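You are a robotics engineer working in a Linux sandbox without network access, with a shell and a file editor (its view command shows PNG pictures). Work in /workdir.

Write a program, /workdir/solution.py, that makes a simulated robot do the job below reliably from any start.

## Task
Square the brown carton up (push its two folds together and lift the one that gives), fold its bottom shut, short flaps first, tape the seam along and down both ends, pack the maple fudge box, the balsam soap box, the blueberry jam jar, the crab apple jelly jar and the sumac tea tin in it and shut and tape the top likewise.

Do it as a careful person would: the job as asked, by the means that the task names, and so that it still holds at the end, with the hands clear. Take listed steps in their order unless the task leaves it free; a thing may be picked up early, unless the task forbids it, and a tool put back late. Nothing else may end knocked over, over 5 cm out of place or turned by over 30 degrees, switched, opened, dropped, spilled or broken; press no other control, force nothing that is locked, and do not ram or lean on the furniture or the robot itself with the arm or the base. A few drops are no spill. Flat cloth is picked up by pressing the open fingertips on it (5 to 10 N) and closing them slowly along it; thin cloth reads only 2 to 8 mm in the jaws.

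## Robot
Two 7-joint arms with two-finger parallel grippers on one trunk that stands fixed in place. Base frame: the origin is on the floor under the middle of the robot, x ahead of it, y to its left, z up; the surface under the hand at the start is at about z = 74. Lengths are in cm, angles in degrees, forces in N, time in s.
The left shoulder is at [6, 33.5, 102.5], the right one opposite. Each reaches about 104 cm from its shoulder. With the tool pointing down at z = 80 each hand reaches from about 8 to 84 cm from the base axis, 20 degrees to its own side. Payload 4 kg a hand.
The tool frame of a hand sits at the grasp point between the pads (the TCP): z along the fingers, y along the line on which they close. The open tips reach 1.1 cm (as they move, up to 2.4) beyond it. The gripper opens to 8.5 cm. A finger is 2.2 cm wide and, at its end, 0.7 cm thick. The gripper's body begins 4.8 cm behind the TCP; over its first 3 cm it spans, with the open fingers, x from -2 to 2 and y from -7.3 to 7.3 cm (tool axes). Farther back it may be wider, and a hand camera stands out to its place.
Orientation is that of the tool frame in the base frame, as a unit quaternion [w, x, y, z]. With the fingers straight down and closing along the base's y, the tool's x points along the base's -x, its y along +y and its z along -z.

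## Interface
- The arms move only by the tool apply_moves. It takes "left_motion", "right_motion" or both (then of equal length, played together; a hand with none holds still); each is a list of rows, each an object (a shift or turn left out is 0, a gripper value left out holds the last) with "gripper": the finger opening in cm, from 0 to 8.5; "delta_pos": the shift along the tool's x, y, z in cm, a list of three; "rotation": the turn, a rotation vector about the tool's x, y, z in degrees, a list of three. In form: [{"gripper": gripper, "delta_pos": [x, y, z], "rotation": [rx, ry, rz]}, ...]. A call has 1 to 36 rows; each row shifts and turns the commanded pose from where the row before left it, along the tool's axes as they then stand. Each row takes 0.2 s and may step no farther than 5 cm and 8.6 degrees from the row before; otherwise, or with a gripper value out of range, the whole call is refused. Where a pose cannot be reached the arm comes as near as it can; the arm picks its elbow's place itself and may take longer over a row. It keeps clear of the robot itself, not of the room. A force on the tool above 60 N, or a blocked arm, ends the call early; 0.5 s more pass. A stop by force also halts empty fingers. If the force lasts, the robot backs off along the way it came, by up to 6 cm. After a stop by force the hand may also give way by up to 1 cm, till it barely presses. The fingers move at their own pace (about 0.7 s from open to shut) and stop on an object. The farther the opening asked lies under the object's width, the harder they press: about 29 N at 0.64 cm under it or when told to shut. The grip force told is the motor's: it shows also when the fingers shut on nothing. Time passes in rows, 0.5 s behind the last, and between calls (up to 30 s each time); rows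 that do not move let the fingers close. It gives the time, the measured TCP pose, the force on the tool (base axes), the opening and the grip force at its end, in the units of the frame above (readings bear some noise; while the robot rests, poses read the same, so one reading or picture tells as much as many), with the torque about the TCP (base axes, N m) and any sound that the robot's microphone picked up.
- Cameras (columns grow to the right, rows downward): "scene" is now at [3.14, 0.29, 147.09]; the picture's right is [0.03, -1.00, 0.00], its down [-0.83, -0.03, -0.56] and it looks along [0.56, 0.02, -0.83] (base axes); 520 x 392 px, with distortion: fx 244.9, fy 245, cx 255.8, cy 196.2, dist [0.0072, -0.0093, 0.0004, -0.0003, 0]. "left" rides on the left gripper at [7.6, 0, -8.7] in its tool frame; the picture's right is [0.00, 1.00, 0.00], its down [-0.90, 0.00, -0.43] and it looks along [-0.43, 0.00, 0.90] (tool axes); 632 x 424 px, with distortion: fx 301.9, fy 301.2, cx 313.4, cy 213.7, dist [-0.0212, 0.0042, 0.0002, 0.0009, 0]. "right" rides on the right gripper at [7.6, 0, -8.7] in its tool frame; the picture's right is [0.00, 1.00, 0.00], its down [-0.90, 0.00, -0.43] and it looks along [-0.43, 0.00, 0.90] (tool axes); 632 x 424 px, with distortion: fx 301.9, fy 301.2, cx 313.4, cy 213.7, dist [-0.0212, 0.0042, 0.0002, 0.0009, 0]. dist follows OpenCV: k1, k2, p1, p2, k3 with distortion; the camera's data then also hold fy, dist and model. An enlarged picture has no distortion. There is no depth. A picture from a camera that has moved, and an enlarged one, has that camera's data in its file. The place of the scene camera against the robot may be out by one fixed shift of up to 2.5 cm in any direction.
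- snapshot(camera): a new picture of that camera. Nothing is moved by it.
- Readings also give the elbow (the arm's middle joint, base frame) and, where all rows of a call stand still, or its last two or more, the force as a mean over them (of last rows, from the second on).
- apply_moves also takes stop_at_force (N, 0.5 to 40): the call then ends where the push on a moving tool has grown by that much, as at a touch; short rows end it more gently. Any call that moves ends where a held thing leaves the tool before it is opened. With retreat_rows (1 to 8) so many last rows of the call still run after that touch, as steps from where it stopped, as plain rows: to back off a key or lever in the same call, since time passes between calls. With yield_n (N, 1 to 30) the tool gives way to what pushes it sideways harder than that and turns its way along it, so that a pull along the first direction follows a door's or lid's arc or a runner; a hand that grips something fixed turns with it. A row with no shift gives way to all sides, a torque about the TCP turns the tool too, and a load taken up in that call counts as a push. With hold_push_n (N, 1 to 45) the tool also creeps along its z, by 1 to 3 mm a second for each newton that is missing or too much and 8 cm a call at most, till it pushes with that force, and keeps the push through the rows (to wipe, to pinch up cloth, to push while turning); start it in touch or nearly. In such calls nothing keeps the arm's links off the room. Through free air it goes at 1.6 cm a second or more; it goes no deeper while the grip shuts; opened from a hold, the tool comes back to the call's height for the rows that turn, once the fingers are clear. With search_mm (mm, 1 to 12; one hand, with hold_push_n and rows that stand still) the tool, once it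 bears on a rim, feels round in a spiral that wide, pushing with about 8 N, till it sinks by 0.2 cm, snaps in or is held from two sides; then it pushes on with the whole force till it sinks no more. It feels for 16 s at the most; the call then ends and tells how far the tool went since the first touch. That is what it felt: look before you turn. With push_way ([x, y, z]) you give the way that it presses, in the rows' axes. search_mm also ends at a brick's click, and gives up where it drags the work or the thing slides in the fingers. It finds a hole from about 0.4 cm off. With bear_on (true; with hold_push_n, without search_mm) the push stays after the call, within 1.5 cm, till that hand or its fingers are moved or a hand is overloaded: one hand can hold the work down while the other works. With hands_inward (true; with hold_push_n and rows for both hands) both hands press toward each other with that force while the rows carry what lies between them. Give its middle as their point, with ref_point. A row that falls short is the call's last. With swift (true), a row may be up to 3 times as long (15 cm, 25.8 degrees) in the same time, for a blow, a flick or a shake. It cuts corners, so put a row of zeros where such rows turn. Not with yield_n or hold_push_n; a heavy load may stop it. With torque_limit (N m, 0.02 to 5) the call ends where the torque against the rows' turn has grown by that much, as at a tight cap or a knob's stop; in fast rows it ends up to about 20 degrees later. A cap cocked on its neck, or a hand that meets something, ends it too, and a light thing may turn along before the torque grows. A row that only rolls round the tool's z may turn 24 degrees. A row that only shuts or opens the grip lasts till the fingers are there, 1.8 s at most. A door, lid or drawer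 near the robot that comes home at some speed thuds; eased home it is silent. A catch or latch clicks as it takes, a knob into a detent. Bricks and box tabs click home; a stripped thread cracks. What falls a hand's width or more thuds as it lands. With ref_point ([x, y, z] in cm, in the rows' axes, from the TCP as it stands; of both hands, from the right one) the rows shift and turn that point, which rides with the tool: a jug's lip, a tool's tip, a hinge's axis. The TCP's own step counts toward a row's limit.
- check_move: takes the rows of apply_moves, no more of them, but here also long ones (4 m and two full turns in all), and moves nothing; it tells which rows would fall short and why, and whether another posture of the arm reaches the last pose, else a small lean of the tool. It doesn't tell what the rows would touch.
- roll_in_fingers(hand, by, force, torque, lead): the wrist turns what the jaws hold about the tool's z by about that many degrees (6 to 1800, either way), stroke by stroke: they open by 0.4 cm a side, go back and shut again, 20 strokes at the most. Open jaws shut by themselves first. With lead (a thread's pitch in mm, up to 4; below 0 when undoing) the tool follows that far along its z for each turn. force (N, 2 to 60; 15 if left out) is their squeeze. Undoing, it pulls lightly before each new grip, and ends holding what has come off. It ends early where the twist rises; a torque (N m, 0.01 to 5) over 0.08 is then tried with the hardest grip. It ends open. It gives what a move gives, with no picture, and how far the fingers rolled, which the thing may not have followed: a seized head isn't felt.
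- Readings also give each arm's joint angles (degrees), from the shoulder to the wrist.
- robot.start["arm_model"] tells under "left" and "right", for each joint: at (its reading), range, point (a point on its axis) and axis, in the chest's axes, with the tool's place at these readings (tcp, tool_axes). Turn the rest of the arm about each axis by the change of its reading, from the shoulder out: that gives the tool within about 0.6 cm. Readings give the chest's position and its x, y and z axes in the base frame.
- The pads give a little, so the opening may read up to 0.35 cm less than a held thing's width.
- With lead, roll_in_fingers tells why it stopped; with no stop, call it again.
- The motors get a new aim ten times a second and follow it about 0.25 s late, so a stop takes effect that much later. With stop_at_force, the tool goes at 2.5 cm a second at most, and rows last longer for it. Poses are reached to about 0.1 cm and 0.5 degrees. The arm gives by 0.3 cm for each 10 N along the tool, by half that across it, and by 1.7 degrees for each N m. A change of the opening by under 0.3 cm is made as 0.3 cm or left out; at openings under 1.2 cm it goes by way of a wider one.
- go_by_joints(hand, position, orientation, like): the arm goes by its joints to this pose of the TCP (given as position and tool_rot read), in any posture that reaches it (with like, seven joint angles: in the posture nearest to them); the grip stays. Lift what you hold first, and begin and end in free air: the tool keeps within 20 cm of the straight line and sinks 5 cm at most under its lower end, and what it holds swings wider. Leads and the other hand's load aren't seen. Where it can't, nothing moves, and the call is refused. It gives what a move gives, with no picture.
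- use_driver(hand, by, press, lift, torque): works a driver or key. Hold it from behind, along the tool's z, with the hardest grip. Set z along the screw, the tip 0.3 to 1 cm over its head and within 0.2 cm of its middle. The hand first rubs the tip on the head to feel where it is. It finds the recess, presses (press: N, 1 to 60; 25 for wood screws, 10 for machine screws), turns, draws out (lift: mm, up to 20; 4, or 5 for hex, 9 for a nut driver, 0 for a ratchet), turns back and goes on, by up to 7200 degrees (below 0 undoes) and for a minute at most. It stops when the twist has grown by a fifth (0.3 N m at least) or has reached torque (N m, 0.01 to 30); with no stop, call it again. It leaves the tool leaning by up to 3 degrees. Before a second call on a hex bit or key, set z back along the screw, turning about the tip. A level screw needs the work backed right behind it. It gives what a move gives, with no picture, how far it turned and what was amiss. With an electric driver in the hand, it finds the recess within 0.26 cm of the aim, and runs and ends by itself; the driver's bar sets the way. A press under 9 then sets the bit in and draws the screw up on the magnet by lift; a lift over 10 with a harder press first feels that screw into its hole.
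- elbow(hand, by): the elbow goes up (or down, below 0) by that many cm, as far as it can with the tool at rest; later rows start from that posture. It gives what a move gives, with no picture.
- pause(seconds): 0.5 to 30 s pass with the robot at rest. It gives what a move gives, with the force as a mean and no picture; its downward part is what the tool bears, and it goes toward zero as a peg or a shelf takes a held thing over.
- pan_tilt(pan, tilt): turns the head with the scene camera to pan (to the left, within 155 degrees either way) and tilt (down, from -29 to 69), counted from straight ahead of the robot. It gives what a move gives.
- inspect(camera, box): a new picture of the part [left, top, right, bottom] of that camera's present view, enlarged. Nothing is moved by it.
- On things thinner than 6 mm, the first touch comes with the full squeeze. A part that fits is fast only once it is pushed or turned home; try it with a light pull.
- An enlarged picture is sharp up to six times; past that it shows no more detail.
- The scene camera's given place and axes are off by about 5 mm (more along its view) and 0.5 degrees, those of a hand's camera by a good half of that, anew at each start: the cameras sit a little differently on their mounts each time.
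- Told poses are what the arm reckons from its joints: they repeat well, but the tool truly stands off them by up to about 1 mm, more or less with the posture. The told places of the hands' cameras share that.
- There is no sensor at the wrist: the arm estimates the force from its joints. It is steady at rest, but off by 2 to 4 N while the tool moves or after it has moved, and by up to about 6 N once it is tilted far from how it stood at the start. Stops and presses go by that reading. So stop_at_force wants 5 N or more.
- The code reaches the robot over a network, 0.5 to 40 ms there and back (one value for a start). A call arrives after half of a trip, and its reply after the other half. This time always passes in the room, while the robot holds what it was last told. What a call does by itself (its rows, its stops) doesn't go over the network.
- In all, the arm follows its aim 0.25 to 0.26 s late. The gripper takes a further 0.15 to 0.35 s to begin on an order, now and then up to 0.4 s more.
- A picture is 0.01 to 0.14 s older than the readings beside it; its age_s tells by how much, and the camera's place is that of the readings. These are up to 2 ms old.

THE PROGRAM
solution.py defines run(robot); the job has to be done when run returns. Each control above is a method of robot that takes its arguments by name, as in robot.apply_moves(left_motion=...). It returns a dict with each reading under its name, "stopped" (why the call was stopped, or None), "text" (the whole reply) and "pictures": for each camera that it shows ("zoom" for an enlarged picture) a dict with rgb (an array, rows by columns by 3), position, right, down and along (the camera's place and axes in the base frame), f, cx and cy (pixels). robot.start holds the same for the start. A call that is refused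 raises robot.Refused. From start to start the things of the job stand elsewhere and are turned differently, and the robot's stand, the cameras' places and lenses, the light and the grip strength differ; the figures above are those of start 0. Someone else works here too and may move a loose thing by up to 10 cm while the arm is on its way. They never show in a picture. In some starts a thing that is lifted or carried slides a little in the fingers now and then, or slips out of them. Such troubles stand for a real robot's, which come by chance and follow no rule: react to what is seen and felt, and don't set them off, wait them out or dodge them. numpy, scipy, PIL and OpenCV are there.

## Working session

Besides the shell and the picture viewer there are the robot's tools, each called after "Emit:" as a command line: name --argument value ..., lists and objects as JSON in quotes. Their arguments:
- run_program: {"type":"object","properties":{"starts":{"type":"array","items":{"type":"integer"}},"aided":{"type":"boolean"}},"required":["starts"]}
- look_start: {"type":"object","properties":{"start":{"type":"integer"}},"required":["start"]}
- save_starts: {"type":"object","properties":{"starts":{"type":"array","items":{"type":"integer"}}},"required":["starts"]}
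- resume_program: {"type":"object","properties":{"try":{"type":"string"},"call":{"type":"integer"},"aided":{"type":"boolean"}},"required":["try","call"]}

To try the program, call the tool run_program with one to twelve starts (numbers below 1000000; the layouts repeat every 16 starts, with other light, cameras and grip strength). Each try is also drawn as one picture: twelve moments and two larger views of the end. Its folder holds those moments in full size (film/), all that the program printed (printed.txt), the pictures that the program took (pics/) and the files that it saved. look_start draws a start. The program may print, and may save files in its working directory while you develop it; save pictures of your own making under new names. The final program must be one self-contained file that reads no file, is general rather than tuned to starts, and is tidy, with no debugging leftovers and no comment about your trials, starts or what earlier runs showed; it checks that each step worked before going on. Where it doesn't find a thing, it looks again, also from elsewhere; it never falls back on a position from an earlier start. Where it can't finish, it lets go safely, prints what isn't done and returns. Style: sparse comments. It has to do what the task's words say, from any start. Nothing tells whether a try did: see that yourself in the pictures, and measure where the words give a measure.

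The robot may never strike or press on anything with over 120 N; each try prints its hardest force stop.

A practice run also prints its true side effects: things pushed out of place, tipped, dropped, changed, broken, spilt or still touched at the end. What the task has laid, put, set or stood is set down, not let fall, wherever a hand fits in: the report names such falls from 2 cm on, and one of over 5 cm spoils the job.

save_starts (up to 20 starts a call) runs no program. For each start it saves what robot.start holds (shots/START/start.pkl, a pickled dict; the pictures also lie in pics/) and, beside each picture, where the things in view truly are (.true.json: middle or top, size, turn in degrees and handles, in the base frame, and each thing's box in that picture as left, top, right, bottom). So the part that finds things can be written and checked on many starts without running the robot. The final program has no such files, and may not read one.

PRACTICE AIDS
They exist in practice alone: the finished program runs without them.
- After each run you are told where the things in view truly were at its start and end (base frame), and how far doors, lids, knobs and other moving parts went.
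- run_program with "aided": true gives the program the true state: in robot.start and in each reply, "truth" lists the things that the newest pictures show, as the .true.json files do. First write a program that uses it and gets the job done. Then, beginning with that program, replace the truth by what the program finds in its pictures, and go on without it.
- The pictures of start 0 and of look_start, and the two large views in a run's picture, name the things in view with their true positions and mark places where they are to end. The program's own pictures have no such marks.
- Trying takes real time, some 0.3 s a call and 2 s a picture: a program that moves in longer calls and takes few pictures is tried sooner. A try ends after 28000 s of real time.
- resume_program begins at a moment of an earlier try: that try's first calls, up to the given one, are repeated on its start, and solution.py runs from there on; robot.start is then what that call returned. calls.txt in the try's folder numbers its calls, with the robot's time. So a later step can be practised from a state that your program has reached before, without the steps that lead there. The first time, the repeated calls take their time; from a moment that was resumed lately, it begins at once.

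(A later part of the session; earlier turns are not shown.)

Emit:
resume_program --try "082_start110" --call 202 --aided true

```text
start 110: the program ran to its end; ended at 526 s after 17 calls; force stops 0; side effects: gift carton back bottom is still touched; gift carton front bottom is still touched; gift tape gun is still touched; picture: runs/083_start110/film.png
truly, at the start (base frame, cm): brown carton middle [42.3, -2.1, 74.2], turned -94.0 degrees; maple fudge box middle [54.7, 30.8, 75.7], turned 92.0 degrees; brown carton inside top [37.8, -1.8, 82.8], turned -94.0 degrees; balsam soap box middle [52.6, 20.2, 75.4], turned -37.0 degrees; blueberry jam jar middle [20.7, 7.7, 77.0], turned -47.0 degrees; crab apple jelly jar middle [27.8, 32.1, 77.0], turned -4.0 degrees; sumac tea tin middle [43.9, 32.8, 77.1], turned -143.0 degrees; brown carton back top flap middle [50.4, -19.8, 75.2], turned to 0.0 degrees (shut 90.0, open 0.0); brown carton front top flap middle [51.6, -2.8, 74.2], turned to 0.0 degrees (shut 90.0, open 0.0); brown carton left top flap middle [51.5, 0.7, 74.9], turned to 0.0 degrees (shut 90.0, open 0.0); brown carton back wall middle [41.0, -19.1, 75.2], turned to 178.0 degrees (shut 90.0, open 0.0); carton leaflet middle [72.2, -25.8, 87.3], turned -105.0 degrees; brown carton left wall middle [42.6, 1.4, 74.9], turned to 2.0 degrees (shut 90.0, open 0.0); brown carton back bottom flap middle [31.7, -18.4, 75.2], turned to 0.0 degrees (shut 90.0, open 0.0); brown carton front bottom flap middle [32.9, -1.4, 74.2], turned to 0.0 degrees (shut 90.0, open 0.0); brown carton left bottom flap middle [33.6, 2.1, 74.9], turned to 0.0 degrees (shut 90.0, open 0.0)
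truly, at the end (base frame, cm): brown carton middle [39.0, 3.7, 87.7], turned -151.0 degrees; maple fudge box middle [54.7, 30.8, 75.7], turned 92.0 degrees; brown carton inside top [43.2, -3.9, 92.1], turned -151.0 degrees; balsam soap box middle [52.6, 20.2, 75.4], turned -37.0 degrees; blueberry jam jar middle [20.7, 7.7, 77.0], turned -47.0 degrees; crab apple jelly jar middle [27.8, 32.1, 77.0], turned -4.0 degrees; sumac tea tin middle [43.9, 32.8, 77.1], turned -143.0 degrees; brown carton right bottom flap middle [36.0, -8.0, 92.3], turned to 90.0 degrees (shut 90.0, open 0.0); brown carton right wall middle [32.2, -9.9, 87.6], turned to 87.7 degrees (shut 90.0, open 0.0); brown carton back bottom flap middle [44.7, -8.1, 92.7], turned to 90.3 degrees (shut 90.0, open 0.0); brown carton front bottom flap middle [41.1, -0.1, 92.7], turned to 90.3 degrees (shut 90.0, open 0.0); brown carton back wall middle [46.8, -11.9, 87.7], turned to 92.3 degrees (shut 90.0, open 0.0); brown carton right top flap middle [32.2, -9.9, 78.6], turned to -0.0 degrees (shut 90.0, open 0.0); brown carton left bottom flap middle [49.7, -0.2, 92.4], turned to 90.0 degrees (shut 90.0, open 0.0); red tape gun middle [34.6, -60.3, 83.0], turned -77.0 degrees; brown carton back top flap middle [46.7, -11.8, 78.3], turned to 1.2 degrees (shut 90.0, open 0.0)
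truly, parts that move: brown carton back top flap turns from 90 (shut) to 0 (open) degrees: 0 at the start, 0 to 1.2 on the way, 1.2 at the end; brown carton front top flap turns from 90 (shut) to 0 (open) degrees: 0 at the start, 0 to 0.8 on the way, 0.8 at the end; brown carton left top flap turns from 90 (shut) to 0 (open) degrees: 0 at the start, 0 to 0 on the way, 0 at the end; brown carton back wall turns from 90 (shut) to 0 (open) degrees: 178 at the start, 92.3 to 178 on the way, 92.3 at the end; brown carton left wall turns from 90 (shut) to 0 (open) degrees: 2 at the start, 2 to 87.7 on the way, 87.7 at the end; brown carton back bottom flap turns from 90 (shut) to 0 (open) degrees: 0 at the start, 0 to 90.3 on the way, 90.3 at the end; brown carton front bottom flap turns from 90 (shut) to 0 (open) degrees: 0 at the start, 0 to 90.3 on the way, 90.3 at the end; brown carton left bottom flap turns from 90 (shut) to 0 (open) degrees: 0 at the start, 0 to 90 on the way, 90 at the end
7 z104.8 angle 44 side 1.5 r 15.3 tilt 135 Fz -3 grip 42 T -0.78
8 z103.9 angle 88 side 0.6 r 15.1 tilt 90 Fz 17 grip 42 T 0.17
9 z104.0 angle 87 side 0.7 r 15.1 tilt 90 Fz 15 grip 42 T -0.88
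10 z103.7 angle 88 side 0.2 r 15.0 tilt 90 Fz 23 grip 41 T -0.71
11 z101.7 angle 88 side -2.4 r 14.7 tilt 90 Fz 17 grip 42 T -0.38
12 z99.2 angle 87 side -4.8 r 14.7 tilt 90 Fz 12 grip 42 T -0.22
13 z95.9 angle 86 side -7.3 r 14.9 tilt 90 Fz 9 grip 42 T -0.11
done; calls 128 cpu 1
```

```bash
cd /workdir && ls && cat x_sw.py && grep -n "def " src/d_job.py | cut -c1-140 && wc -l src/*
```

```text
all.py
b.py
cam.py
crop.py
data.py
dbg.py
e.py
e1.py
e25.py
e26.py
ed.py
final_070.py
fp.py
gs.py
gun.py
h.py
layouts.json
lg
lib.py
lib0.py
mall.sh
mk.sh
mock.py
mont.py
pics
pk.py
reach1.py
reach2.py
rp.py
runs
shots
solution.py
src
src_058
src_060
src_068
src_070
src_077
srs.py
start0
t.py
t1.py
t_121.py
t_137.py
t_box.py
t_box2.py
t_box3.py
t_cam.py
t_good.py
t_grey.py
t_grey2.py
t_gun.py
t_home.py
t_leaf.py
t_leaf2.py
t_leaf3.py
t_lie.py
t_lie2.py
t_lie3.py
t_lie4.py
t_lie5.py
t_lie6.py
t_light.py
t_pitch.py
t_pitch2.py
t_rest.py
t_rest2.py
t_tape.py
t_tmp.py
t_up.py
tp.py
unused.py
v
vis0.py
vt.py
x_blk.py
x_drop.py
x_drop2.py
x_lie.py
x_peek.py
x_raw.py
x_res.py
x_res0.py
x_steep.py
x_sw.py
x_tape.py


def sw(job):
    hands = job.hands; hands.settle(*HANDS)
    home = job.gun; job.gun = Spot([32.3, -27.5, 76.8], -50, 180)
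    turn = wrap(home.yaw - job.gun.yaw + 180)
    ways = [[(p, axes @ leaning(side * X, 0)) for p, axes in job.swivelling(home, by)] for by in (turn, turn - 360 * np.sign(turn)) for side in (1, -1)]
    ways = [w for w in ways if w[0][1][:, 0] @ hands.aim['right'][1][:, 0] > 0.9]
    way = min(ways, key=lambda w: hands.arm['right'].follow(w, hands.joints('right')[None])[0])
    def tell(i):
        hands.robot.snapshot(camera='scene'); T = TT['red tape gun']; p = hands.pose('right')[0]
        d = home.local(A(T['centre'])) - home.local(p)
        print(i, 'z%.1f' % p[2], 'angle %.0f side %.1f r %.1f' % (np.degrees(np.arctan2(-d[2], -d[0])), d[1], norm(d)), 'tilt', T['tilt'], 'Fz %.0f grip %.0f T %.2f' % (hands.force('right')[2], hands.now['right_grip_force'], hands.torque('right') @ home.l))
    hands.grip(right=ASK)
    hands.move(right=way[1:8], step=1.5, turn=6, laden=True); tell(7)
    for i in range(8, LASTI):
        hands.move(right=way[i], step=1.5, turn=6, laden=True); tell(i)


ASK, LASTI = 1.5, 14
_steps = Job.steps
Job.steps = lambda self: _steps(self)[:6] + [('sw', lambda: sw(self))]
3:def flap_axes(out, angle):
12:    def corners(self, roll):
17:    def __init__(self, robot):
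23:    def expect(self, holds, trouble, kind=Trouble):
27:    def retry(self, step):
36:    def expect_still(self, found, spot):
39:    def block(self, spot, half_s, half_l, top):
42:    def best(self, options):
51:    def find_leaflet(self):
57:    def find_goods(self):
61:    def find_carton(self):
67:    def survey(self):
87:    def shift_needed(self):
93:    def tube_spot(self):
101:    def room_left(self, p):
113:    def in_the_way(self, name):
119:    def free_places(self, name):
134:    def make_room(self):
147:    def grasp_height(self, name):
150:    def room_round(self, name, pose):
161:    def crowding(self, name, pose):
164:    def draw_box_clear(self, name, grasp):
180:    def grasps(self, name, lean, onward):
189:    def standing_up(self, name):
194:        def awkward(end):
206:    def down_to(self, pose):
209:    def pick(self, name, lean, onward):
240:    def place(self, name, over, down):
259:    def put_down(self, name, way):
266:    def set_aside(self, name):
267:        def onward(pose):
274:    def put_in(self, name, s, l, side, lean):
287:        def onward(pose):
303:    def pack(self):
316:    def shift_flat(self, by):
322:    def square(self):
325:        def edge(p, out, lean):
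329:        def fingers(angle, push, rise=0.0):
339:        def through(*stages):
342:        def above(by):
346:        def come():
367:        def pushing():
378:    def lock(self):
384:        def on_top(l, side, height, gap):
387:        def press(hand, l, gap, newtons):
408:        def finger(angle, heading):
429:    def clamp(self, body, spot, roll, tilt, lift, apart):
440:    def roll_plan(self, body, start, done, roll, yaw):
442:        def tilt(angle):
454:    def find_resting(self, body, spot, rolls):
469:    def roll_over(self, body, spot, ends):
473:        def attempt():
480:            def part(a, b):
506:    def stand_up(self):
511:    def turn_over(self):
519:    def take_by_flap(self, after):
540:    def let_flap_go(self):
544:    def shut(self):
548:        def on_edge(box, angle, lift=0.0):
556:        def right_flap(box):
562:        def short_flap(end):
570:        def on_tips(lift):
573:        def astride(angle, lift=0.0):
604:    def aside(self, box, pose):
612:    def gun_pose(self, origin, axes):
615:    def roller_at(self, p, n, way, pitch, cant=0):
620:    def on_far(self, box, depth, below, pitch, cant):
623:    def behind(self, box, cant):
628:    def cant(self, box):
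632:    def raising(self, gun, turn, end):
644:    def gun_ways(self, gun, box):
664:    def watch_gun(self):
670:    def despite_slip(self, pose):
676:    def carry_gun(self, poses, step=0.8, turn=4):
681:    def sliding(self, goal, turn):
692:    def swivelling(self, goal, turn):
704:    def gun_moves(self, goal):
714:    def bring_gun_home(self):
727:    def shift_gun(self, options, gap, **how):
736:    def way_out(self, gun):
739:        def merit(way):
745:    def draw_by_handle(self, handle, slope):
759:    def draw_by_hub(self):
763:    def tidy_gun(self):
779:    def take_gun(self):
797:    def put_gun_back(self):
803:    def feel_wall(self, pose_at, twist):
814:    def lay_tape(self, firmer):
820:        def runs(poses, step):
825:        def on_far(depth, below=TAIL):
828:        def on_top(along, pitch, depth=0.65):
831:        def on_near(depth, below, pitch):
834:        def round_corner(depth, pitch):
875:    def tape(self):
901:    def let_go(self):
915:    def steps(self):
923:def run(robot):
   224 src/a_kin.py
   288 src/b_hands.py
   459 src/c_eyes.py
    18 src/collect.py
   934 src/d_job.py
    73 src/dev_check.py
    82 src/dev_eyes.py
   115 src/dev_run.py
    58 src/dev_slip.py
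  2251 total
```

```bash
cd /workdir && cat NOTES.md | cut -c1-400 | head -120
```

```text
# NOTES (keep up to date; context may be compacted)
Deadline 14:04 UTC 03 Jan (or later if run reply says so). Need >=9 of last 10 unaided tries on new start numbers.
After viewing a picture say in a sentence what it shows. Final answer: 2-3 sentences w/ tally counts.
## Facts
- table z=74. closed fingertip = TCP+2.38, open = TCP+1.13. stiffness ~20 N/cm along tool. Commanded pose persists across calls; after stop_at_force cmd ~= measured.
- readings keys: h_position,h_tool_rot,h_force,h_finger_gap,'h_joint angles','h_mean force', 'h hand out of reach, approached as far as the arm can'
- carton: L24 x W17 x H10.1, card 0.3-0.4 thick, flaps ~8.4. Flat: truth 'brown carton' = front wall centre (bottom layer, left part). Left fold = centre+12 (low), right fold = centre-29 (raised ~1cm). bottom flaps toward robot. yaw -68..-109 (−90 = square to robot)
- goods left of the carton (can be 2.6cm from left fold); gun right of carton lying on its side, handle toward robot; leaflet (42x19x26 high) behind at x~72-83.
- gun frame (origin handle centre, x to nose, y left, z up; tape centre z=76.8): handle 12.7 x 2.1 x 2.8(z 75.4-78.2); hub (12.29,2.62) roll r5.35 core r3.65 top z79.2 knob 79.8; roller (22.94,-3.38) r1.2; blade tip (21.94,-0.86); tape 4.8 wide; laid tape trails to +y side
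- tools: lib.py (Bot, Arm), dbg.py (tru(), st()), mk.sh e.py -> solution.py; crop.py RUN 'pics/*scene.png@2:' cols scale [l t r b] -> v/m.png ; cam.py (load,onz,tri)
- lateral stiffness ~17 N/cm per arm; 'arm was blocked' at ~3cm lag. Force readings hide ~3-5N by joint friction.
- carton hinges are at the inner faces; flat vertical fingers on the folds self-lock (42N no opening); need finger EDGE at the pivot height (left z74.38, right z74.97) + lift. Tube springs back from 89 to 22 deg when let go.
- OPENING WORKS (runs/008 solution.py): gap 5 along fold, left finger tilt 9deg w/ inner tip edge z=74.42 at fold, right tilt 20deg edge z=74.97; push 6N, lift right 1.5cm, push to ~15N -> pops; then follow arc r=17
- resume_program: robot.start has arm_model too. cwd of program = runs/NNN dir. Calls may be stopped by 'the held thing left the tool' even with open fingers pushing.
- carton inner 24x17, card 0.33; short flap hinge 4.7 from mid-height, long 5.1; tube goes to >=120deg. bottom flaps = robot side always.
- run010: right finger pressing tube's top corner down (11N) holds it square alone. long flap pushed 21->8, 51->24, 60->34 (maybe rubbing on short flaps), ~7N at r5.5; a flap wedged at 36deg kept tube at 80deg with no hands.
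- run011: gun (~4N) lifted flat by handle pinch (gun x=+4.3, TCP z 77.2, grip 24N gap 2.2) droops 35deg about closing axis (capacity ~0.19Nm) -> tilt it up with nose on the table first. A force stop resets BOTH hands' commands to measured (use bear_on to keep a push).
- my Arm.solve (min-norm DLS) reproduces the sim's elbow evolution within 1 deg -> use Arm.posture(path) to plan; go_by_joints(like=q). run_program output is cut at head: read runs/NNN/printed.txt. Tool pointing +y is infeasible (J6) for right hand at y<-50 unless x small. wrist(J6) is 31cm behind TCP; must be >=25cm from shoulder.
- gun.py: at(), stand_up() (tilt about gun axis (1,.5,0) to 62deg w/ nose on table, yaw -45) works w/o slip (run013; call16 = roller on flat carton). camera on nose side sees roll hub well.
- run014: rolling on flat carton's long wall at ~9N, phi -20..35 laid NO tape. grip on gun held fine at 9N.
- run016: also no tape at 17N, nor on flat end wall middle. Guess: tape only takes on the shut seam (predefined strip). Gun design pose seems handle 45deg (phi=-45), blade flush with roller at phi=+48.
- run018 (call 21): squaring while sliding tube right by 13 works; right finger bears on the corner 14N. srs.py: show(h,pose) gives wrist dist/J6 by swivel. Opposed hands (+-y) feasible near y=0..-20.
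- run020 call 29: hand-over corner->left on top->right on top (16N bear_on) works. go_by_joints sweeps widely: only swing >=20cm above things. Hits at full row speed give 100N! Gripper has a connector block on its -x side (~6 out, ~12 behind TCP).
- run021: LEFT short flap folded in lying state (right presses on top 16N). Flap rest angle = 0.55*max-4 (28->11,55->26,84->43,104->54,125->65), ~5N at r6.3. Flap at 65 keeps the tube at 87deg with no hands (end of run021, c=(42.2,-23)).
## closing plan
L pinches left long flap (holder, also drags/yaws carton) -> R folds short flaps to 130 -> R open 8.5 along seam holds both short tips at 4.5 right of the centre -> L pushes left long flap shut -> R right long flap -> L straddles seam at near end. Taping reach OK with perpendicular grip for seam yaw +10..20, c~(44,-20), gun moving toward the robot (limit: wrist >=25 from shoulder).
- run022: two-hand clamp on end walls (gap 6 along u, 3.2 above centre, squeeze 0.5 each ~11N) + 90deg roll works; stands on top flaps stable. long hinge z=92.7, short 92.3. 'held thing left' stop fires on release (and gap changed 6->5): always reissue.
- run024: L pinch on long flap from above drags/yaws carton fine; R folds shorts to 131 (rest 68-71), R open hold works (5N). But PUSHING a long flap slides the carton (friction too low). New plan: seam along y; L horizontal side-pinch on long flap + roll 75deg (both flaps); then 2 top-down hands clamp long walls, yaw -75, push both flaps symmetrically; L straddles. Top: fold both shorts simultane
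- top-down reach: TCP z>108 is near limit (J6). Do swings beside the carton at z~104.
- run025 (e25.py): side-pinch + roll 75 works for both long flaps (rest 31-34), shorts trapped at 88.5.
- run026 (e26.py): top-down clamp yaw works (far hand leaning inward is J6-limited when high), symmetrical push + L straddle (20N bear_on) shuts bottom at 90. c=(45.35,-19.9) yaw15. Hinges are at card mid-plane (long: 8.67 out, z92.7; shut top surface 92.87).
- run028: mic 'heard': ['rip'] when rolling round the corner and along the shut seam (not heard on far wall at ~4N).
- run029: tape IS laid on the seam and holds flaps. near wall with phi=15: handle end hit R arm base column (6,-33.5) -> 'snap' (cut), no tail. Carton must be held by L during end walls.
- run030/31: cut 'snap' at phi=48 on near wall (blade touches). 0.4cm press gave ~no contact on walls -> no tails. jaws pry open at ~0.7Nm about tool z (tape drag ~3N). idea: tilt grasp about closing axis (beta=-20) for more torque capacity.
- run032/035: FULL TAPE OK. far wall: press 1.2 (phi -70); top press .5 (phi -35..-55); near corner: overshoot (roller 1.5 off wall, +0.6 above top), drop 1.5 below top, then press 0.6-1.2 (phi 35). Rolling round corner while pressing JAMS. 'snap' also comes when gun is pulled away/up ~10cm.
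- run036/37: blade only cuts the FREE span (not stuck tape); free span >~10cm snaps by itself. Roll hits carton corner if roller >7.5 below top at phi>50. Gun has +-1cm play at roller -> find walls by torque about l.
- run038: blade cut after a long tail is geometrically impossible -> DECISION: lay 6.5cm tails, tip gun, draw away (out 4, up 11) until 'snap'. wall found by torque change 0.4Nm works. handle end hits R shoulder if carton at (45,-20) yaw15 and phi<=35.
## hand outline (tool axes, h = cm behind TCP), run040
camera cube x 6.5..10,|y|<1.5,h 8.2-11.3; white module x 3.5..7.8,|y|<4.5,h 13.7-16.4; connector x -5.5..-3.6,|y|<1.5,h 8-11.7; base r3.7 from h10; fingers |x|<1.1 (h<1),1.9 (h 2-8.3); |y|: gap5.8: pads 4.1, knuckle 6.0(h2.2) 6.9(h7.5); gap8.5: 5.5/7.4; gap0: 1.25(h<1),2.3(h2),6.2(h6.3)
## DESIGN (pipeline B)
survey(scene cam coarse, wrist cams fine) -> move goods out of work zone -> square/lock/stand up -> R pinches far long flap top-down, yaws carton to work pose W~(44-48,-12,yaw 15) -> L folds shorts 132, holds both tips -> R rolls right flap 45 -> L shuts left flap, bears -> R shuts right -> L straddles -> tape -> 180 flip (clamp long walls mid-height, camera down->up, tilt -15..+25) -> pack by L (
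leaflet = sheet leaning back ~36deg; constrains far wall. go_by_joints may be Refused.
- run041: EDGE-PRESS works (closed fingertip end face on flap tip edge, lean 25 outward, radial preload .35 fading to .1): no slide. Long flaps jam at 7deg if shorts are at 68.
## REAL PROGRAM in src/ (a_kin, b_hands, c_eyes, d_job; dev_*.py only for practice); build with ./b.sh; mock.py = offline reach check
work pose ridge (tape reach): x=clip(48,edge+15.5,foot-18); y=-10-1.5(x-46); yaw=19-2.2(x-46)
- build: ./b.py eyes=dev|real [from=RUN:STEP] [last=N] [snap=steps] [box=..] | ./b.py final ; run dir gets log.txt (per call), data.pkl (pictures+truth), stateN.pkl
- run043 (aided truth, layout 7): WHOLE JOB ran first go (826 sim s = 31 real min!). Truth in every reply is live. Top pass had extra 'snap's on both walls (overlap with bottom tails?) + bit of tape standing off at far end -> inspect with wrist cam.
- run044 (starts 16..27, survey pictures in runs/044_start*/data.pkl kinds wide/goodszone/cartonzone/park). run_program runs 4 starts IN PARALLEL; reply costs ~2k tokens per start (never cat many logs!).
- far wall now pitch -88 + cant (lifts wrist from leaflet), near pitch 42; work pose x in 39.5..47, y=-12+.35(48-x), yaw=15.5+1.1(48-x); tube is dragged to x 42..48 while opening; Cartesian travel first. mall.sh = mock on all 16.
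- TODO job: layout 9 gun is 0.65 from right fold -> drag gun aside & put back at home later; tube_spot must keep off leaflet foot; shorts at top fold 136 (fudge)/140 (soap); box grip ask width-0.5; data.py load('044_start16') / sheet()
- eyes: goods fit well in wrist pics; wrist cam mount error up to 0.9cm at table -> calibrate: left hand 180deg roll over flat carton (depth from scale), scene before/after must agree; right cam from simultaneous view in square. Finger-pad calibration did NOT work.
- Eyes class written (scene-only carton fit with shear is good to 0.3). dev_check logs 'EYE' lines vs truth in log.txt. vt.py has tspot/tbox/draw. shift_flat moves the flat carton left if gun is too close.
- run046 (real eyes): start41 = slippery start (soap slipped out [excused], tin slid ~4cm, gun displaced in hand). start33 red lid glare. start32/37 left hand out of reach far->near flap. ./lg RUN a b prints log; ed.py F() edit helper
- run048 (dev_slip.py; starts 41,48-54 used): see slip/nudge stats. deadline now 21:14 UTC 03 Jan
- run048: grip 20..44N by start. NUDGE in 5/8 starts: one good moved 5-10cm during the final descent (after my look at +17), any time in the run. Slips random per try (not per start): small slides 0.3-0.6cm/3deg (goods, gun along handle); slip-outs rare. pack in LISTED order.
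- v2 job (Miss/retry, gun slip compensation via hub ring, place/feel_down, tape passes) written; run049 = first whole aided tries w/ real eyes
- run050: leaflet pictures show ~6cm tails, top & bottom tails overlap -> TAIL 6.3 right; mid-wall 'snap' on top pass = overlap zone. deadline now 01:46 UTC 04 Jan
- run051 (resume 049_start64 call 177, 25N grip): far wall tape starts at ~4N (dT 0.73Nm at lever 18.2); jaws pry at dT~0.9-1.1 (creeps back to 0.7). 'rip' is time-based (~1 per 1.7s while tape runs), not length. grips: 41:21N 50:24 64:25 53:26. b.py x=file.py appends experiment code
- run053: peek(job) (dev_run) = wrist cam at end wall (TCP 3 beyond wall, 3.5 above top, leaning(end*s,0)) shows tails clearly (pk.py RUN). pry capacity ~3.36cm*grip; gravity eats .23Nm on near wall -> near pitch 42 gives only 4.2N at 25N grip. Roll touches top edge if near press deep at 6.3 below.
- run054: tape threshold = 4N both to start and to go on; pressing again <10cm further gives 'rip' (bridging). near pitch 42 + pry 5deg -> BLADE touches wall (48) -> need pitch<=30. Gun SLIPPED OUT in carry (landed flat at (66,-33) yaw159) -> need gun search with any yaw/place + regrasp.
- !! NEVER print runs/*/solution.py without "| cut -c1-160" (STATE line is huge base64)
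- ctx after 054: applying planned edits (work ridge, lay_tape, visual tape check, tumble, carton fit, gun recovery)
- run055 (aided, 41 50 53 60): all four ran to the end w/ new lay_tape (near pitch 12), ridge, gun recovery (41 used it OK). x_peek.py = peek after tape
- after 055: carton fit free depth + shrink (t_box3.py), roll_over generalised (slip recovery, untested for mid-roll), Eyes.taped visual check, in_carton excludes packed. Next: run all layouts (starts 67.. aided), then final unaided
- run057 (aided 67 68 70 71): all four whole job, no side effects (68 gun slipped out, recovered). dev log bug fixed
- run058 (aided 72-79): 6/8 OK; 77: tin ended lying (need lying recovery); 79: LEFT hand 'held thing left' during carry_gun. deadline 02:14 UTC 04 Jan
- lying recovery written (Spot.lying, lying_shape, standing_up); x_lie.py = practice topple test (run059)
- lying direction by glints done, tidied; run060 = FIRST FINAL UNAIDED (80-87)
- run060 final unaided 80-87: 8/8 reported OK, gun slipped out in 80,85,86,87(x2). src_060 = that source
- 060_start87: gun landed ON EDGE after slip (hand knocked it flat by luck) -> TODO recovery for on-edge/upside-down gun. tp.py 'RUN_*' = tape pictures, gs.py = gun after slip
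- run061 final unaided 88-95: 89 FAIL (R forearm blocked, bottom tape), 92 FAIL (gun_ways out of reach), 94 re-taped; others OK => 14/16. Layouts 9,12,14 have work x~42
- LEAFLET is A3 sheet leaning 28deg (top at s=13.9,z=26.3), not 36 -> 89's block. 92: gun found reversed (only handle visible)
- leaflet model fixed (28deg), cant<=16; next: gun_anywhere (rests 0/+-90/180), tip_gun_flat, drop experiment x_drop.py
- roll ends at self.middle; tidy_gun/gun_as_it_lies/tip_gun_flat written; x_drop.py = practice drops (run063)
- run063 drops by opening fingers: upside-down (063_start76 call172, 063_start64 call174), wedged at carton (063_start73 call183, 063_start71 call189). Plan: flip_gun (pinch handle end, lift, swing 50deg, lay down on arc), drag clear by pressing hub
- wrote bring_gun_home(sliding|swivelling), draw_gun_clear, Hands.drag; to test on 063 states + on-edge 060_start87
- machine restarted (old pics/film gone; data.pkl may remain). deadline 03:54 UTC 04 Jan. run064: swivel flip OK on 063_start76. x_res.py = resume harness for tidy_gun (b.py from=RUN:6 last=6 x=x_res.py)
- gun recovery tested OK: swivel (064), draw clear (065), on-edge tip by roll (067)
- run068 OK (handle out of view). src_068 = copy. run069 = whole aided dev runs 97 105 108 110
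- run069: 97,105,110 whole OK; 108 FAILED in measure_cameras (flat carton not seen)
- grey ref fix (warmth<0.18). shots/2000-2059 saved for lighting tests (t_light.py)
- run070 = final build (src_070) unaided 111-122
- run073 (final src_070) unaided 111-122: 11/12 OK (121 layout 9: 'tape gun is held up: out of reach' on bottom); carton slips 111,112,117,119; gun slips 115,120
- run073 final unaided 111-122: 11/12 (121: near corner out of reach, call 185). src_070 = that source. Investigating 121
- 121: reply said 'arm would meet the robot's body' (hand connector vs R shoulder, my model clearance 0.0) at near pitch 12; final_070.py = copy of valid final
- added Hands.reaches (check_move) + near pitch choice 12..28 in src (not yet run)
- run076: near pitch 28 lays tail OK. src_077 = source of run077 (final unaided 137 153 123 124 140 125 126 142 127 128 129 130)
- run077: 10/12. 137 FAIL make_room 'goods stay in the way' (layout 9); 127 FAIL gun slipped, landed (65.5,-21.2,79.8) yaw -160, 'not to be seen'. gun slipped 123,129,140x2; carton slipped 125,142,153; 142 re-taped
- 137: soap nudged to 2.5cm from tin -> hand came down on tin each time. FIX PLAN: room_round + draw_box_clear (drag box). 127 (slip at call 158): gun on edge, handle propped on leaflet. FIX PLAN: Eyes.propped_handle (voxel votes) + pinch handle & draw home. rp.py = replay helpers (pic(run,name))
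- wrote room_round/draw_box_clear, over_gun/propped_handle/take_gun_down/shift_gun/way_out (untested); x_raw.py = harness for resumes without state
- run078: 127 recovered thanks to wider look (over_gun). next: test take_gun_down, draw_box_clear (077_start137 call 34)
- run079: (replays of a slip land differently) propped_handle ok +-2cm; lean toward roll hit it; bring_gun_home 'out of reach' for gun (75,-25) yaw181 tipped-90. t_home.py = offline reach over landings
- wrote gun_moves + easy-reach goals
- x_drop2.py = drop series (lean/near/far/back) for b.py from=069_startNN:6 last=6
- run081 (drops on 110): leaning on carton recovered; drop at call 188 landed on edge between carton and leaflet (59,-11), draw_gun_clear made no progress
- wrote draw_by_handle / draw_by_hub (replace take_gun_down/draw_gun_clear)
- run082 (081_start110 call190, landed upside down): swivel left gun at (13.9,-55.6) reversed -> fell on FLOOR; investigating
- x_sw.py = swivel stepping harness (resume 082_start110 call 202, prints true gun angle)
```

```bash
cd /workdir && sed -n 1,320p src/d_job.py
```

```text
def flap_axes(out, angle):
    """Along a flap of the wall that faces out, and its outer normal, when folded in by the angle."""
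    return UP * cosd(angle) - out * sind(angle), out * cosd(angle) + UP * sind(angle)


class Body(namedtuple('Body', 'half depth below above rise upright')):
    """The carton between the hands: half its width and depth, its reach below and above the middle of its walls,
    the hands' height over that middle, and the roll at which it stands upright."""

    def corners(self, roll):
        return A([[s, 0, z] for s in (-self.depth, self.depth) for z in (-self.below, self.above)]) @ rot(Y, roll).T


class Job:
    def __init__(self, robot):
        self.hands = Hands(robot)
        self.eyes = Eyes(robot, self.hands)
        self.packed = {}
        self.gun_back = None

    def expect(self, holds, trouble, kind=Trouble):
        if not holds:
            raise kind(trouble)

    def retry(self, step):
        for _ in range(4):
            try:
                return step()
            except Miss as miss:
                print('Once more: %s.' % miss)
                self.hands.back_off(*HANDS)
        return step()

    def expect_still(self, found, spot):
        self.expect(not found or found.near(spot, 2.2, 6), 'the carton has moved', Miss)

    def block(self, spot, half_s, half_l, top):
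        self.hands.blocks['carton'] = at_height(spot.c, TABLE), rot(UP, spot.yaw), A([half_s, half_l, top - TABLE])

    def best(self, options):
        """Of options that map hands to paths, the one that the arms follow with the least strain."""
        costs = [sum(self.hands.cost(h, option[h]) for h in HANDS if h in option) + option.get('cost', 0)
                 for option in options]
        self.expect(np.isfinite(min(costs, default=np.inf)), 'the work is out of reach')
        return options[int(np.argmin(costs))]

    # The table

    def find_leaflet(self):
        self.leaflet = self.eyes.leaflet()
        if self.leaflet:
            axes = rot(UP, self.leaflet.yaw) @ rot(Y, 28)
            self.hands.blocks['leaflet'] = self.leaflet.at(-0.7) + axes[:, 2] * 15.3, axes, A([0.5, 21, 15.3])

    def find_goods(self):
        self.hands.park('left')
        self.goods = self.eyes.goods(self.goods)

    def find_carton(self):
        eyes, top = self.eyes, self.box.c[2] + FLAP
        self.box = eyes.seek(lambda: eyes.sure(eyes.carton(self.box, HALF_LONG, HALF_WIDE, top), 0.42), 'the carton')
        self.block(self.box, HALF_LONG, HALF_WIDE, top)
        return self.box

    def survey(self):
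        eyes = self.eyes
        self.hands.park(*HANDS)
        eyes.face(-5)
        self.find_leaflet()
        self.flat = eyes.seek(eyes.measure_cameras, 'the flat carton')
        self.block(self.flat, TALL / 2 + FLAP, (LONG + WIDE) / 2, TABLE + 1.3)
        self.find_leaflet()
        self.gun = eyes.seek(eyes.gun_from_above, 'the tape gun')
        self.goods = eyes.goods(GOODS)
        self.borders = eyes.borders([self.flat, *self.goods.values()])
        self.edge = self.borders[0].at(l=-12)[0]
        # The tape gun's whole way is in reach only along this line of places.
        nearest = np.clip(self.edge + 15.5, 40.5, 51)
        for x in np.linspace(max(47, nearest), nearest, 15):
            self.work = Spot([x, -10 + 0.95 * (49 - x), TABLE], 19.5 + 1.5 * (49 - x))
            if self.behind(Spot(at_height(self.work.c, ON_BOTTOM), self.work.yaw), 8 + 1.2 * (47 - x)) > 1.5:
                break
        self.middle = Spot([max(x, 44.5), -11, TABLE], 0)

    def shift_needed(self):
        """How far the flat carton has to go to the left for the right hand to fit in beside the tape gun."""
        corners = np.vstack([prism(circle(5.35, GUN_HUB), 0, 0), prism(oblong(6.4, 1.1), 0, 0), [GUN_ROLLER]])
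        s, l, _ = self.flat.local(self.gun.c + corners @ rot(UP, self.gun.yaw).T).T
        return max(l[np.abs(s) < 7.5] + 26.5, default=0)

    def tube_spot(self):
        """Where the squared tube will lie: it is drawn into easy reach while it opens."""
        p = self.flat.at(l=8.5 - np.clip(self.flat.at(l=8.5)[1] + 20, 0, 15))
        p[0] = np.clip(p[0], 42, max(48, self.edge + 16))
        tube = Spot(p, self.flat.yaw - np.clip(self.flat.yaw, -14, 14))
        room = self.hands.from_blocks(A([tube.at(TALL / 2 + FLAP, l) for l in (-13, 13)]), 'leaflet').min()
        return Spot(tube.at(-np.clip(2.5 - room, 0, 6)), tube.yaw)

    def room_left(self, p):
        """How far points lie from all that the carton and the low fingers will sweep."""
        tube, work, middle = self.tube_spot(), self.work, self.middle
        flat = Spot(self.flat.at(l=max(0, self.shift_needed())), self.flat.yaw)
        gaps = [outside(p, Spot(flat.at(l=22), flat.yaw), 6.5, 3.5),
                norm((p - tube.at(-12, 13))[..., :2]) - 9, norm((p - work.c)[..., :2]) - 17,
                outside(p, middle, 18, HALF_LONG + 1.5), outside(p, Spot(middle.at(2.5, 19.5), 0), 3, 4.5),
                outside(p, work, HALF_LONG, HALF_WIDE) - 7]
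        gaps += [outside(p, tube.toward(end, t), 15, HALF_LONG + 1.5)
                 for end in (middle, Spot(flat.at(l=7), flat.yaw)) for t in np.linspace(0, 1, 5)]
        return np.min(gaps, axis=0)

    def in_the_way(self, name):
        length, width, _ = GOODS[name]
        spot = self.goods[name]
        rim = [spot.at(s * length / 2, l * width / 2) for s in (-1, 1) for l in (-1, 1)]
        return self.room_left(A(rim)).min() if length > width else self.room_left(spot.c) - width / 2

    def free_places(self, name):
        """Where a good can stand out of the way, the nearest places first."""
        length = GOODS[name][0]
        p = A([[x, y, TABLE] for x in np.arange(self.edge + 7, 72) for y in range(-5, 50)])
        gaps = [self.room_left(p) - 1.5 - 0.6 * length, outside(p, self.flat, 13.5, 20.5) - 2 - 0.6 * length,
                19 - np.abs(norm(p[:, :2] - [6, 33.5]) - 46)]
        gaps += [side.local(p)[:, 0] - 2.5 - 0.6 * length for side in self.borders]
        gaps += [from_good(p, other, spot) - 4.5 - length / 2 for other, spot in self.goods.items() if other != name]
        if self.leaflet:
            gaps.append(outside(p, Spot(self.leaflet.at(10), self.leaflet.yaw), 10, 21) - 9)
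        room = np.min(gaps, axis=0)
        self.expect(room.max() > -1.5, 'no free place for the ' + name)
        order = np.argsort(norm(p - self.goods[name].c) + 30 * np.maximum(0, 0.5 - room))
        return p[order][room[order] > min(room.max(), 0) - 1]

    def make_room(self):
        for _ in range(14):
            name = min(self.goods, key=self.in_the_way)
            if self.in_the_way(name) < 0:
                self.set_aside(name)
                continue
            self.find_goods()
            if min(map(self.in_the_way, self.goods)) > -0.7:
                return
        raise Trouble('the goods stay in the way')

    # The goods

    def grasp_height(self, name):
        return 3.4 if GOODS[name][2] > 5 else 2.65

    def room_round(self, name, pose):
        """The room round the open hand at a good."""
        (p, R), half = pose, GOODS[name][1] / 2
        fingers = [[x * part, side * (half + y), z, 0] for side in (-1, 1) for part in (-1, 0, 1)
                   for x, y, z in ((1.1, 2, 1.5), (1.9, 4, -2.2))]
        balls = np.vstack([fingers, HAND_BALLS[5:]])
        low = p + balls[:, :3] @ R.T
        room = [(np.maximum(from_good(low, other, spot), low[:, 2] - TABLE - GOODS[other][2]) - balls[:, 3]).min()
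                for other, spot in self.goods.items() if other != name]
        return min(room + [self.hands.room_at(shifted(pose, UP * height)) for height in (1.5, 8)])

    def crowding(self, name, pose):
        return 3 * max(0, 1.5 - self.room_round(name, pose)) ** 2

    def draw_box_clear(self, name, grasp):
        """A box that the fingers cannot get round is drawn into the open by its top."""
        hands, spot, (length, width, height), options = self.hands, self.goods[name], GOODS[name], []
        for way in (frame(spot.yaw + turn)[0] for turn in range(0, 360, 30)):
            rim = A([spot.at(s * length / 2, l * width / 2) + way * far
                     for s in (-1, 0, 1) for l in (-1, 0, 1) for far in (2, 5)])
            gaps = [from_good(rim, other, there) for other, there in self.goods.items() if other != name]
            gaps += [side.local(rim)[:, 0] for side in self.borders] + [hands.from_blocks(rim)]
            press = touching(spot.at(z=height), UP, leaning(way, 20), 0)
            rooms = A([np.min(gaps), hands.room_at(press), self.room_round(name, shifted(grasp, way * 5))])
            options.append({'left': [shifted(press, UP * 12), press, shifted(press, way * 5)],
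                            'cost': 3 * np.sum(np.maximum(0, 2.5 - rooms) ** 2)})
        _, press, end = self.best(options)['left']
        hands.drag('left', press, 0, end[0] - press[0])
        hands.withdraw('left')

    def grasps(self, name, lean, onward):
        """Ways to look at a good from above, to take it and to carry it onward."""
        spot = self.goods[name]
        poses = [(at_height(spot.c, TABLE + self.grasp_height(name)), leaning(frame(spot.yaw + turn)[0], lean))
                 for turn in range(0, 360, 180 if 'box' in name else 30)]
        for pose in sorted(poses, key=lambda pose: self.crowding(name, pose) + 0.1 * pose[1][0, 0])[:6]:
            yield {'left': [shifted(pose, UP * 17), pose, shifted(pose, UP * 9)] + onward(pose),
                   'cost': self.crowding(name, pose)}

    def standing_up(self, name):
        """The same for a round good on its side: taken from its lid's end, it is turned up about the closing line."""
        spot, (_, width, height) = self.goods[name], GOODS[name]
        places = self.free_places(name)[::15][:15] + UP * (height / 2 + 0.9)

        def awkward(end):
            stretch = norm(end[0] - end[1][:, 2] * 31 - self.hands.arm['left'].point[1])
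            return self.crowding(name, end) + ((stretch - 52) / 15) ** 2 + norm(end[0] - spot.c) / 30

        for lean in (35, 22, 6):
            pose = spot.at(0.9, 0, width / 2 + 0.4), leaning(spot.s, lean)
            look = pose[0] + UP * 17, leaning(spot.s, 6)
            ends = [(p, leaning(frame(yaw)[0], max(lean - 90, -68))) for p in places for yaw in range(0, 360, 30)]
            for end in sorted(ends, key=awkward)[:10:2]:
                yield {'left': [look, pose, shifted(pose, UP * 9)] + self.down_to(end),
                       'cost': self.crowding(name, pose) + awkward(end) - lean / 20}

    def down_to(self, pose):
        return [shifted(pose, UP * height) for height in (9, 5.5, -0.4)]

    def pick(self, name, lean, onward):
        """Takes a good and gives its way onward, or None after a miss. One that has fallen over is stood up first."""
        hands, width = self.hands, GOODS[name][1]
        for _ in range(6):
            spot = self.goods[name]
            path = self.best(list(self.standing_up(name) if spot.tipped else self.grasps(name, lean, onward)))['left']
            if 'box' in name and self.room_round(name, path[1]) < 0.3:
                self.draw_box_clear(name, path[1])
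                break
            hands.travel('left', path, gap=8.5)
            found = self.eyes.good(name, self.goods)
            if not found:
                break
            self.goods[name] = found
            if found.tipped != spot.tipped or not found.near(spot, 3, 15):
                continue
            pose = path[1][0] + found.c - spot.c, rot(UP, found.yaw - spot.yaw) @ path[1][1]
            hands.go(left=shifted(pose, UP * 8), grip={'left': width + 2})
            if hands.move(left=pose, step=1.5, stop_at_force=12):
                hands.grip(left=width - 0.5)
            if not hands.holds('left') or abs(hands.gap('left') - width) > 0.5:
                hands.grip(left=width + 2)
                hands.go(left=shifted(hands.aim['left'], UP * 10))
                break
            way = [shifted(pose, UP * 9)] + path[3:]
            if not spot.tipped:
                return way
            if not self.put_down(name, way):
                break
        return None

    def place(self, name, over, down):
        """Carries a good over and feels its way down. What cannot be set down there goes back to where it stood."""
        hands, (_, width, height) = self.hands, GOODS[name]
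        start, there = hands.aim['left'], False
        if hands.move(left=over + down[:1], laden=True):
            # A good that has slid in the fingers touches down early.
            there = hands.feel_down('left', down[1:]) < min(5.4, height - 0.2) and hands.holds('left')
            if there or not hands.holds('left'):
                hands.grip(left=width + 1)
            up = [pose for pose in down[::-1] if pose[0][2] > hands.aim['left'][0][2] + 1]
            hands.move(left=up or down[0], step=2)
        if hands.holds('left'):
            level = max(hands.aim['left'][0][2] + 2, over[-1][0][2])
            hands.move(left=[(at_height(p, level), R) for p, R in (hands.aim['left'], start)], laden=True)
            hands.feel_down('left', [shifted(start, -UP * 0.4)])
            hands.grip(left=width + 1.5)
            hands.go(left=shifted(hands.aim['left'], UP * 10))
        return there

    def put_down(self, name, way):
        there = self.place(name, way[:2], way[2:])
        if there:
            self.hands.go(left=shifted(way[-1], UP * 11))
            self.goods[name] = Spot(at_height(way[-1][0], TABLE), self.goods[name].yaw)
        return there

    def set_aside(self, name):
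        def onward(pose):
            return self.down_to((self.free_places(name)[0] + UP * self.grasp_height(name), pose[1]))

        way = self.pick(name, 12, onward)
        if not (way and self.put_down(name, way)):
            self.find_goods()

    def put_in(self, name, s, l, side, lean):
        """s and l are the place along and across the seam; the camera's side and the lean keep the hand inside."""
        box = self.find_carton()
        if not box.near(self.work, 3, 8):
            box = self.retry(lambda: self.take_by_flap(lambda box: []))
            self.let_flap_go()
            self.hands.park('right')
        inward = frame(box.yaw + side)[0]
        floor = TABLE + CARD + (0.4 if abs(s) > 3 else 0)
        end, rim = at_height(box.at(s, l), floor + self.grasp_height(name)), ON_BOTTOM + FLAP - floor
        down = [(end + inward * shy + UP * height, leaning(inward, lean * part)) for shy, height, part in (
            (2, rim + 4, 0.2), (1.5, rim - 3, 0.5), (0, 8, 1), (0, -0.4, 1))]

        def onward(pose):
            high = at_height(pose[0], down[0][0][2]) - X * max(0, pose[0][0] - 60) * 0.5
            return [(high, pose[1])] + down

        way = self.pick(name, lean, onward)
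        if way:
            there = self.place(name, way[:2], down)
            if norm(self.hands.aim['left'][0] - down[0][0]) > 2:
                self.hands.travel('left', down[:1])
            self.hands.grip(left=8.5)
            found = self.eyes.in_carton(name, box, self.packed)
            if found or there:
                self.packed[name] = found or Spot(end, box.yaw)
                del self.goods[name]
        self.hands.park('left')

    def pack(self):
        """The boxes go to the ends, where the short flaps dip in, and the tall things across the middle."""
        slots = ((-7.25, 0, 0, 12), (7.75, 0, 180, 12), (1.0, 0, 180, 12), (-1.0, -5.4, 90, 22), (-1.0, 5.4, -90, 22))
        for name, slot in zip(GOODS, slots):
            for _ in range(6):
                self.put_in(name, *slot)
                if name in self.packed:
                    break
                self.find_goods()
            self.expect(name in self.packed, 'the %s is not packed' % name)

    # Squaring the carton up

    def shift_flat(self, by):
        hands, flat = self.hands, self.flat
        hands.drag('right', touching(flat.at(z=1.1), UP, leaning(-flat.l, 10), 8.5), 8.5, flat.l * by)
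        hands.park('right')
        self.flat = self.eyes.seek(self.eyes.flat_from_above, 'the flat carton')
```

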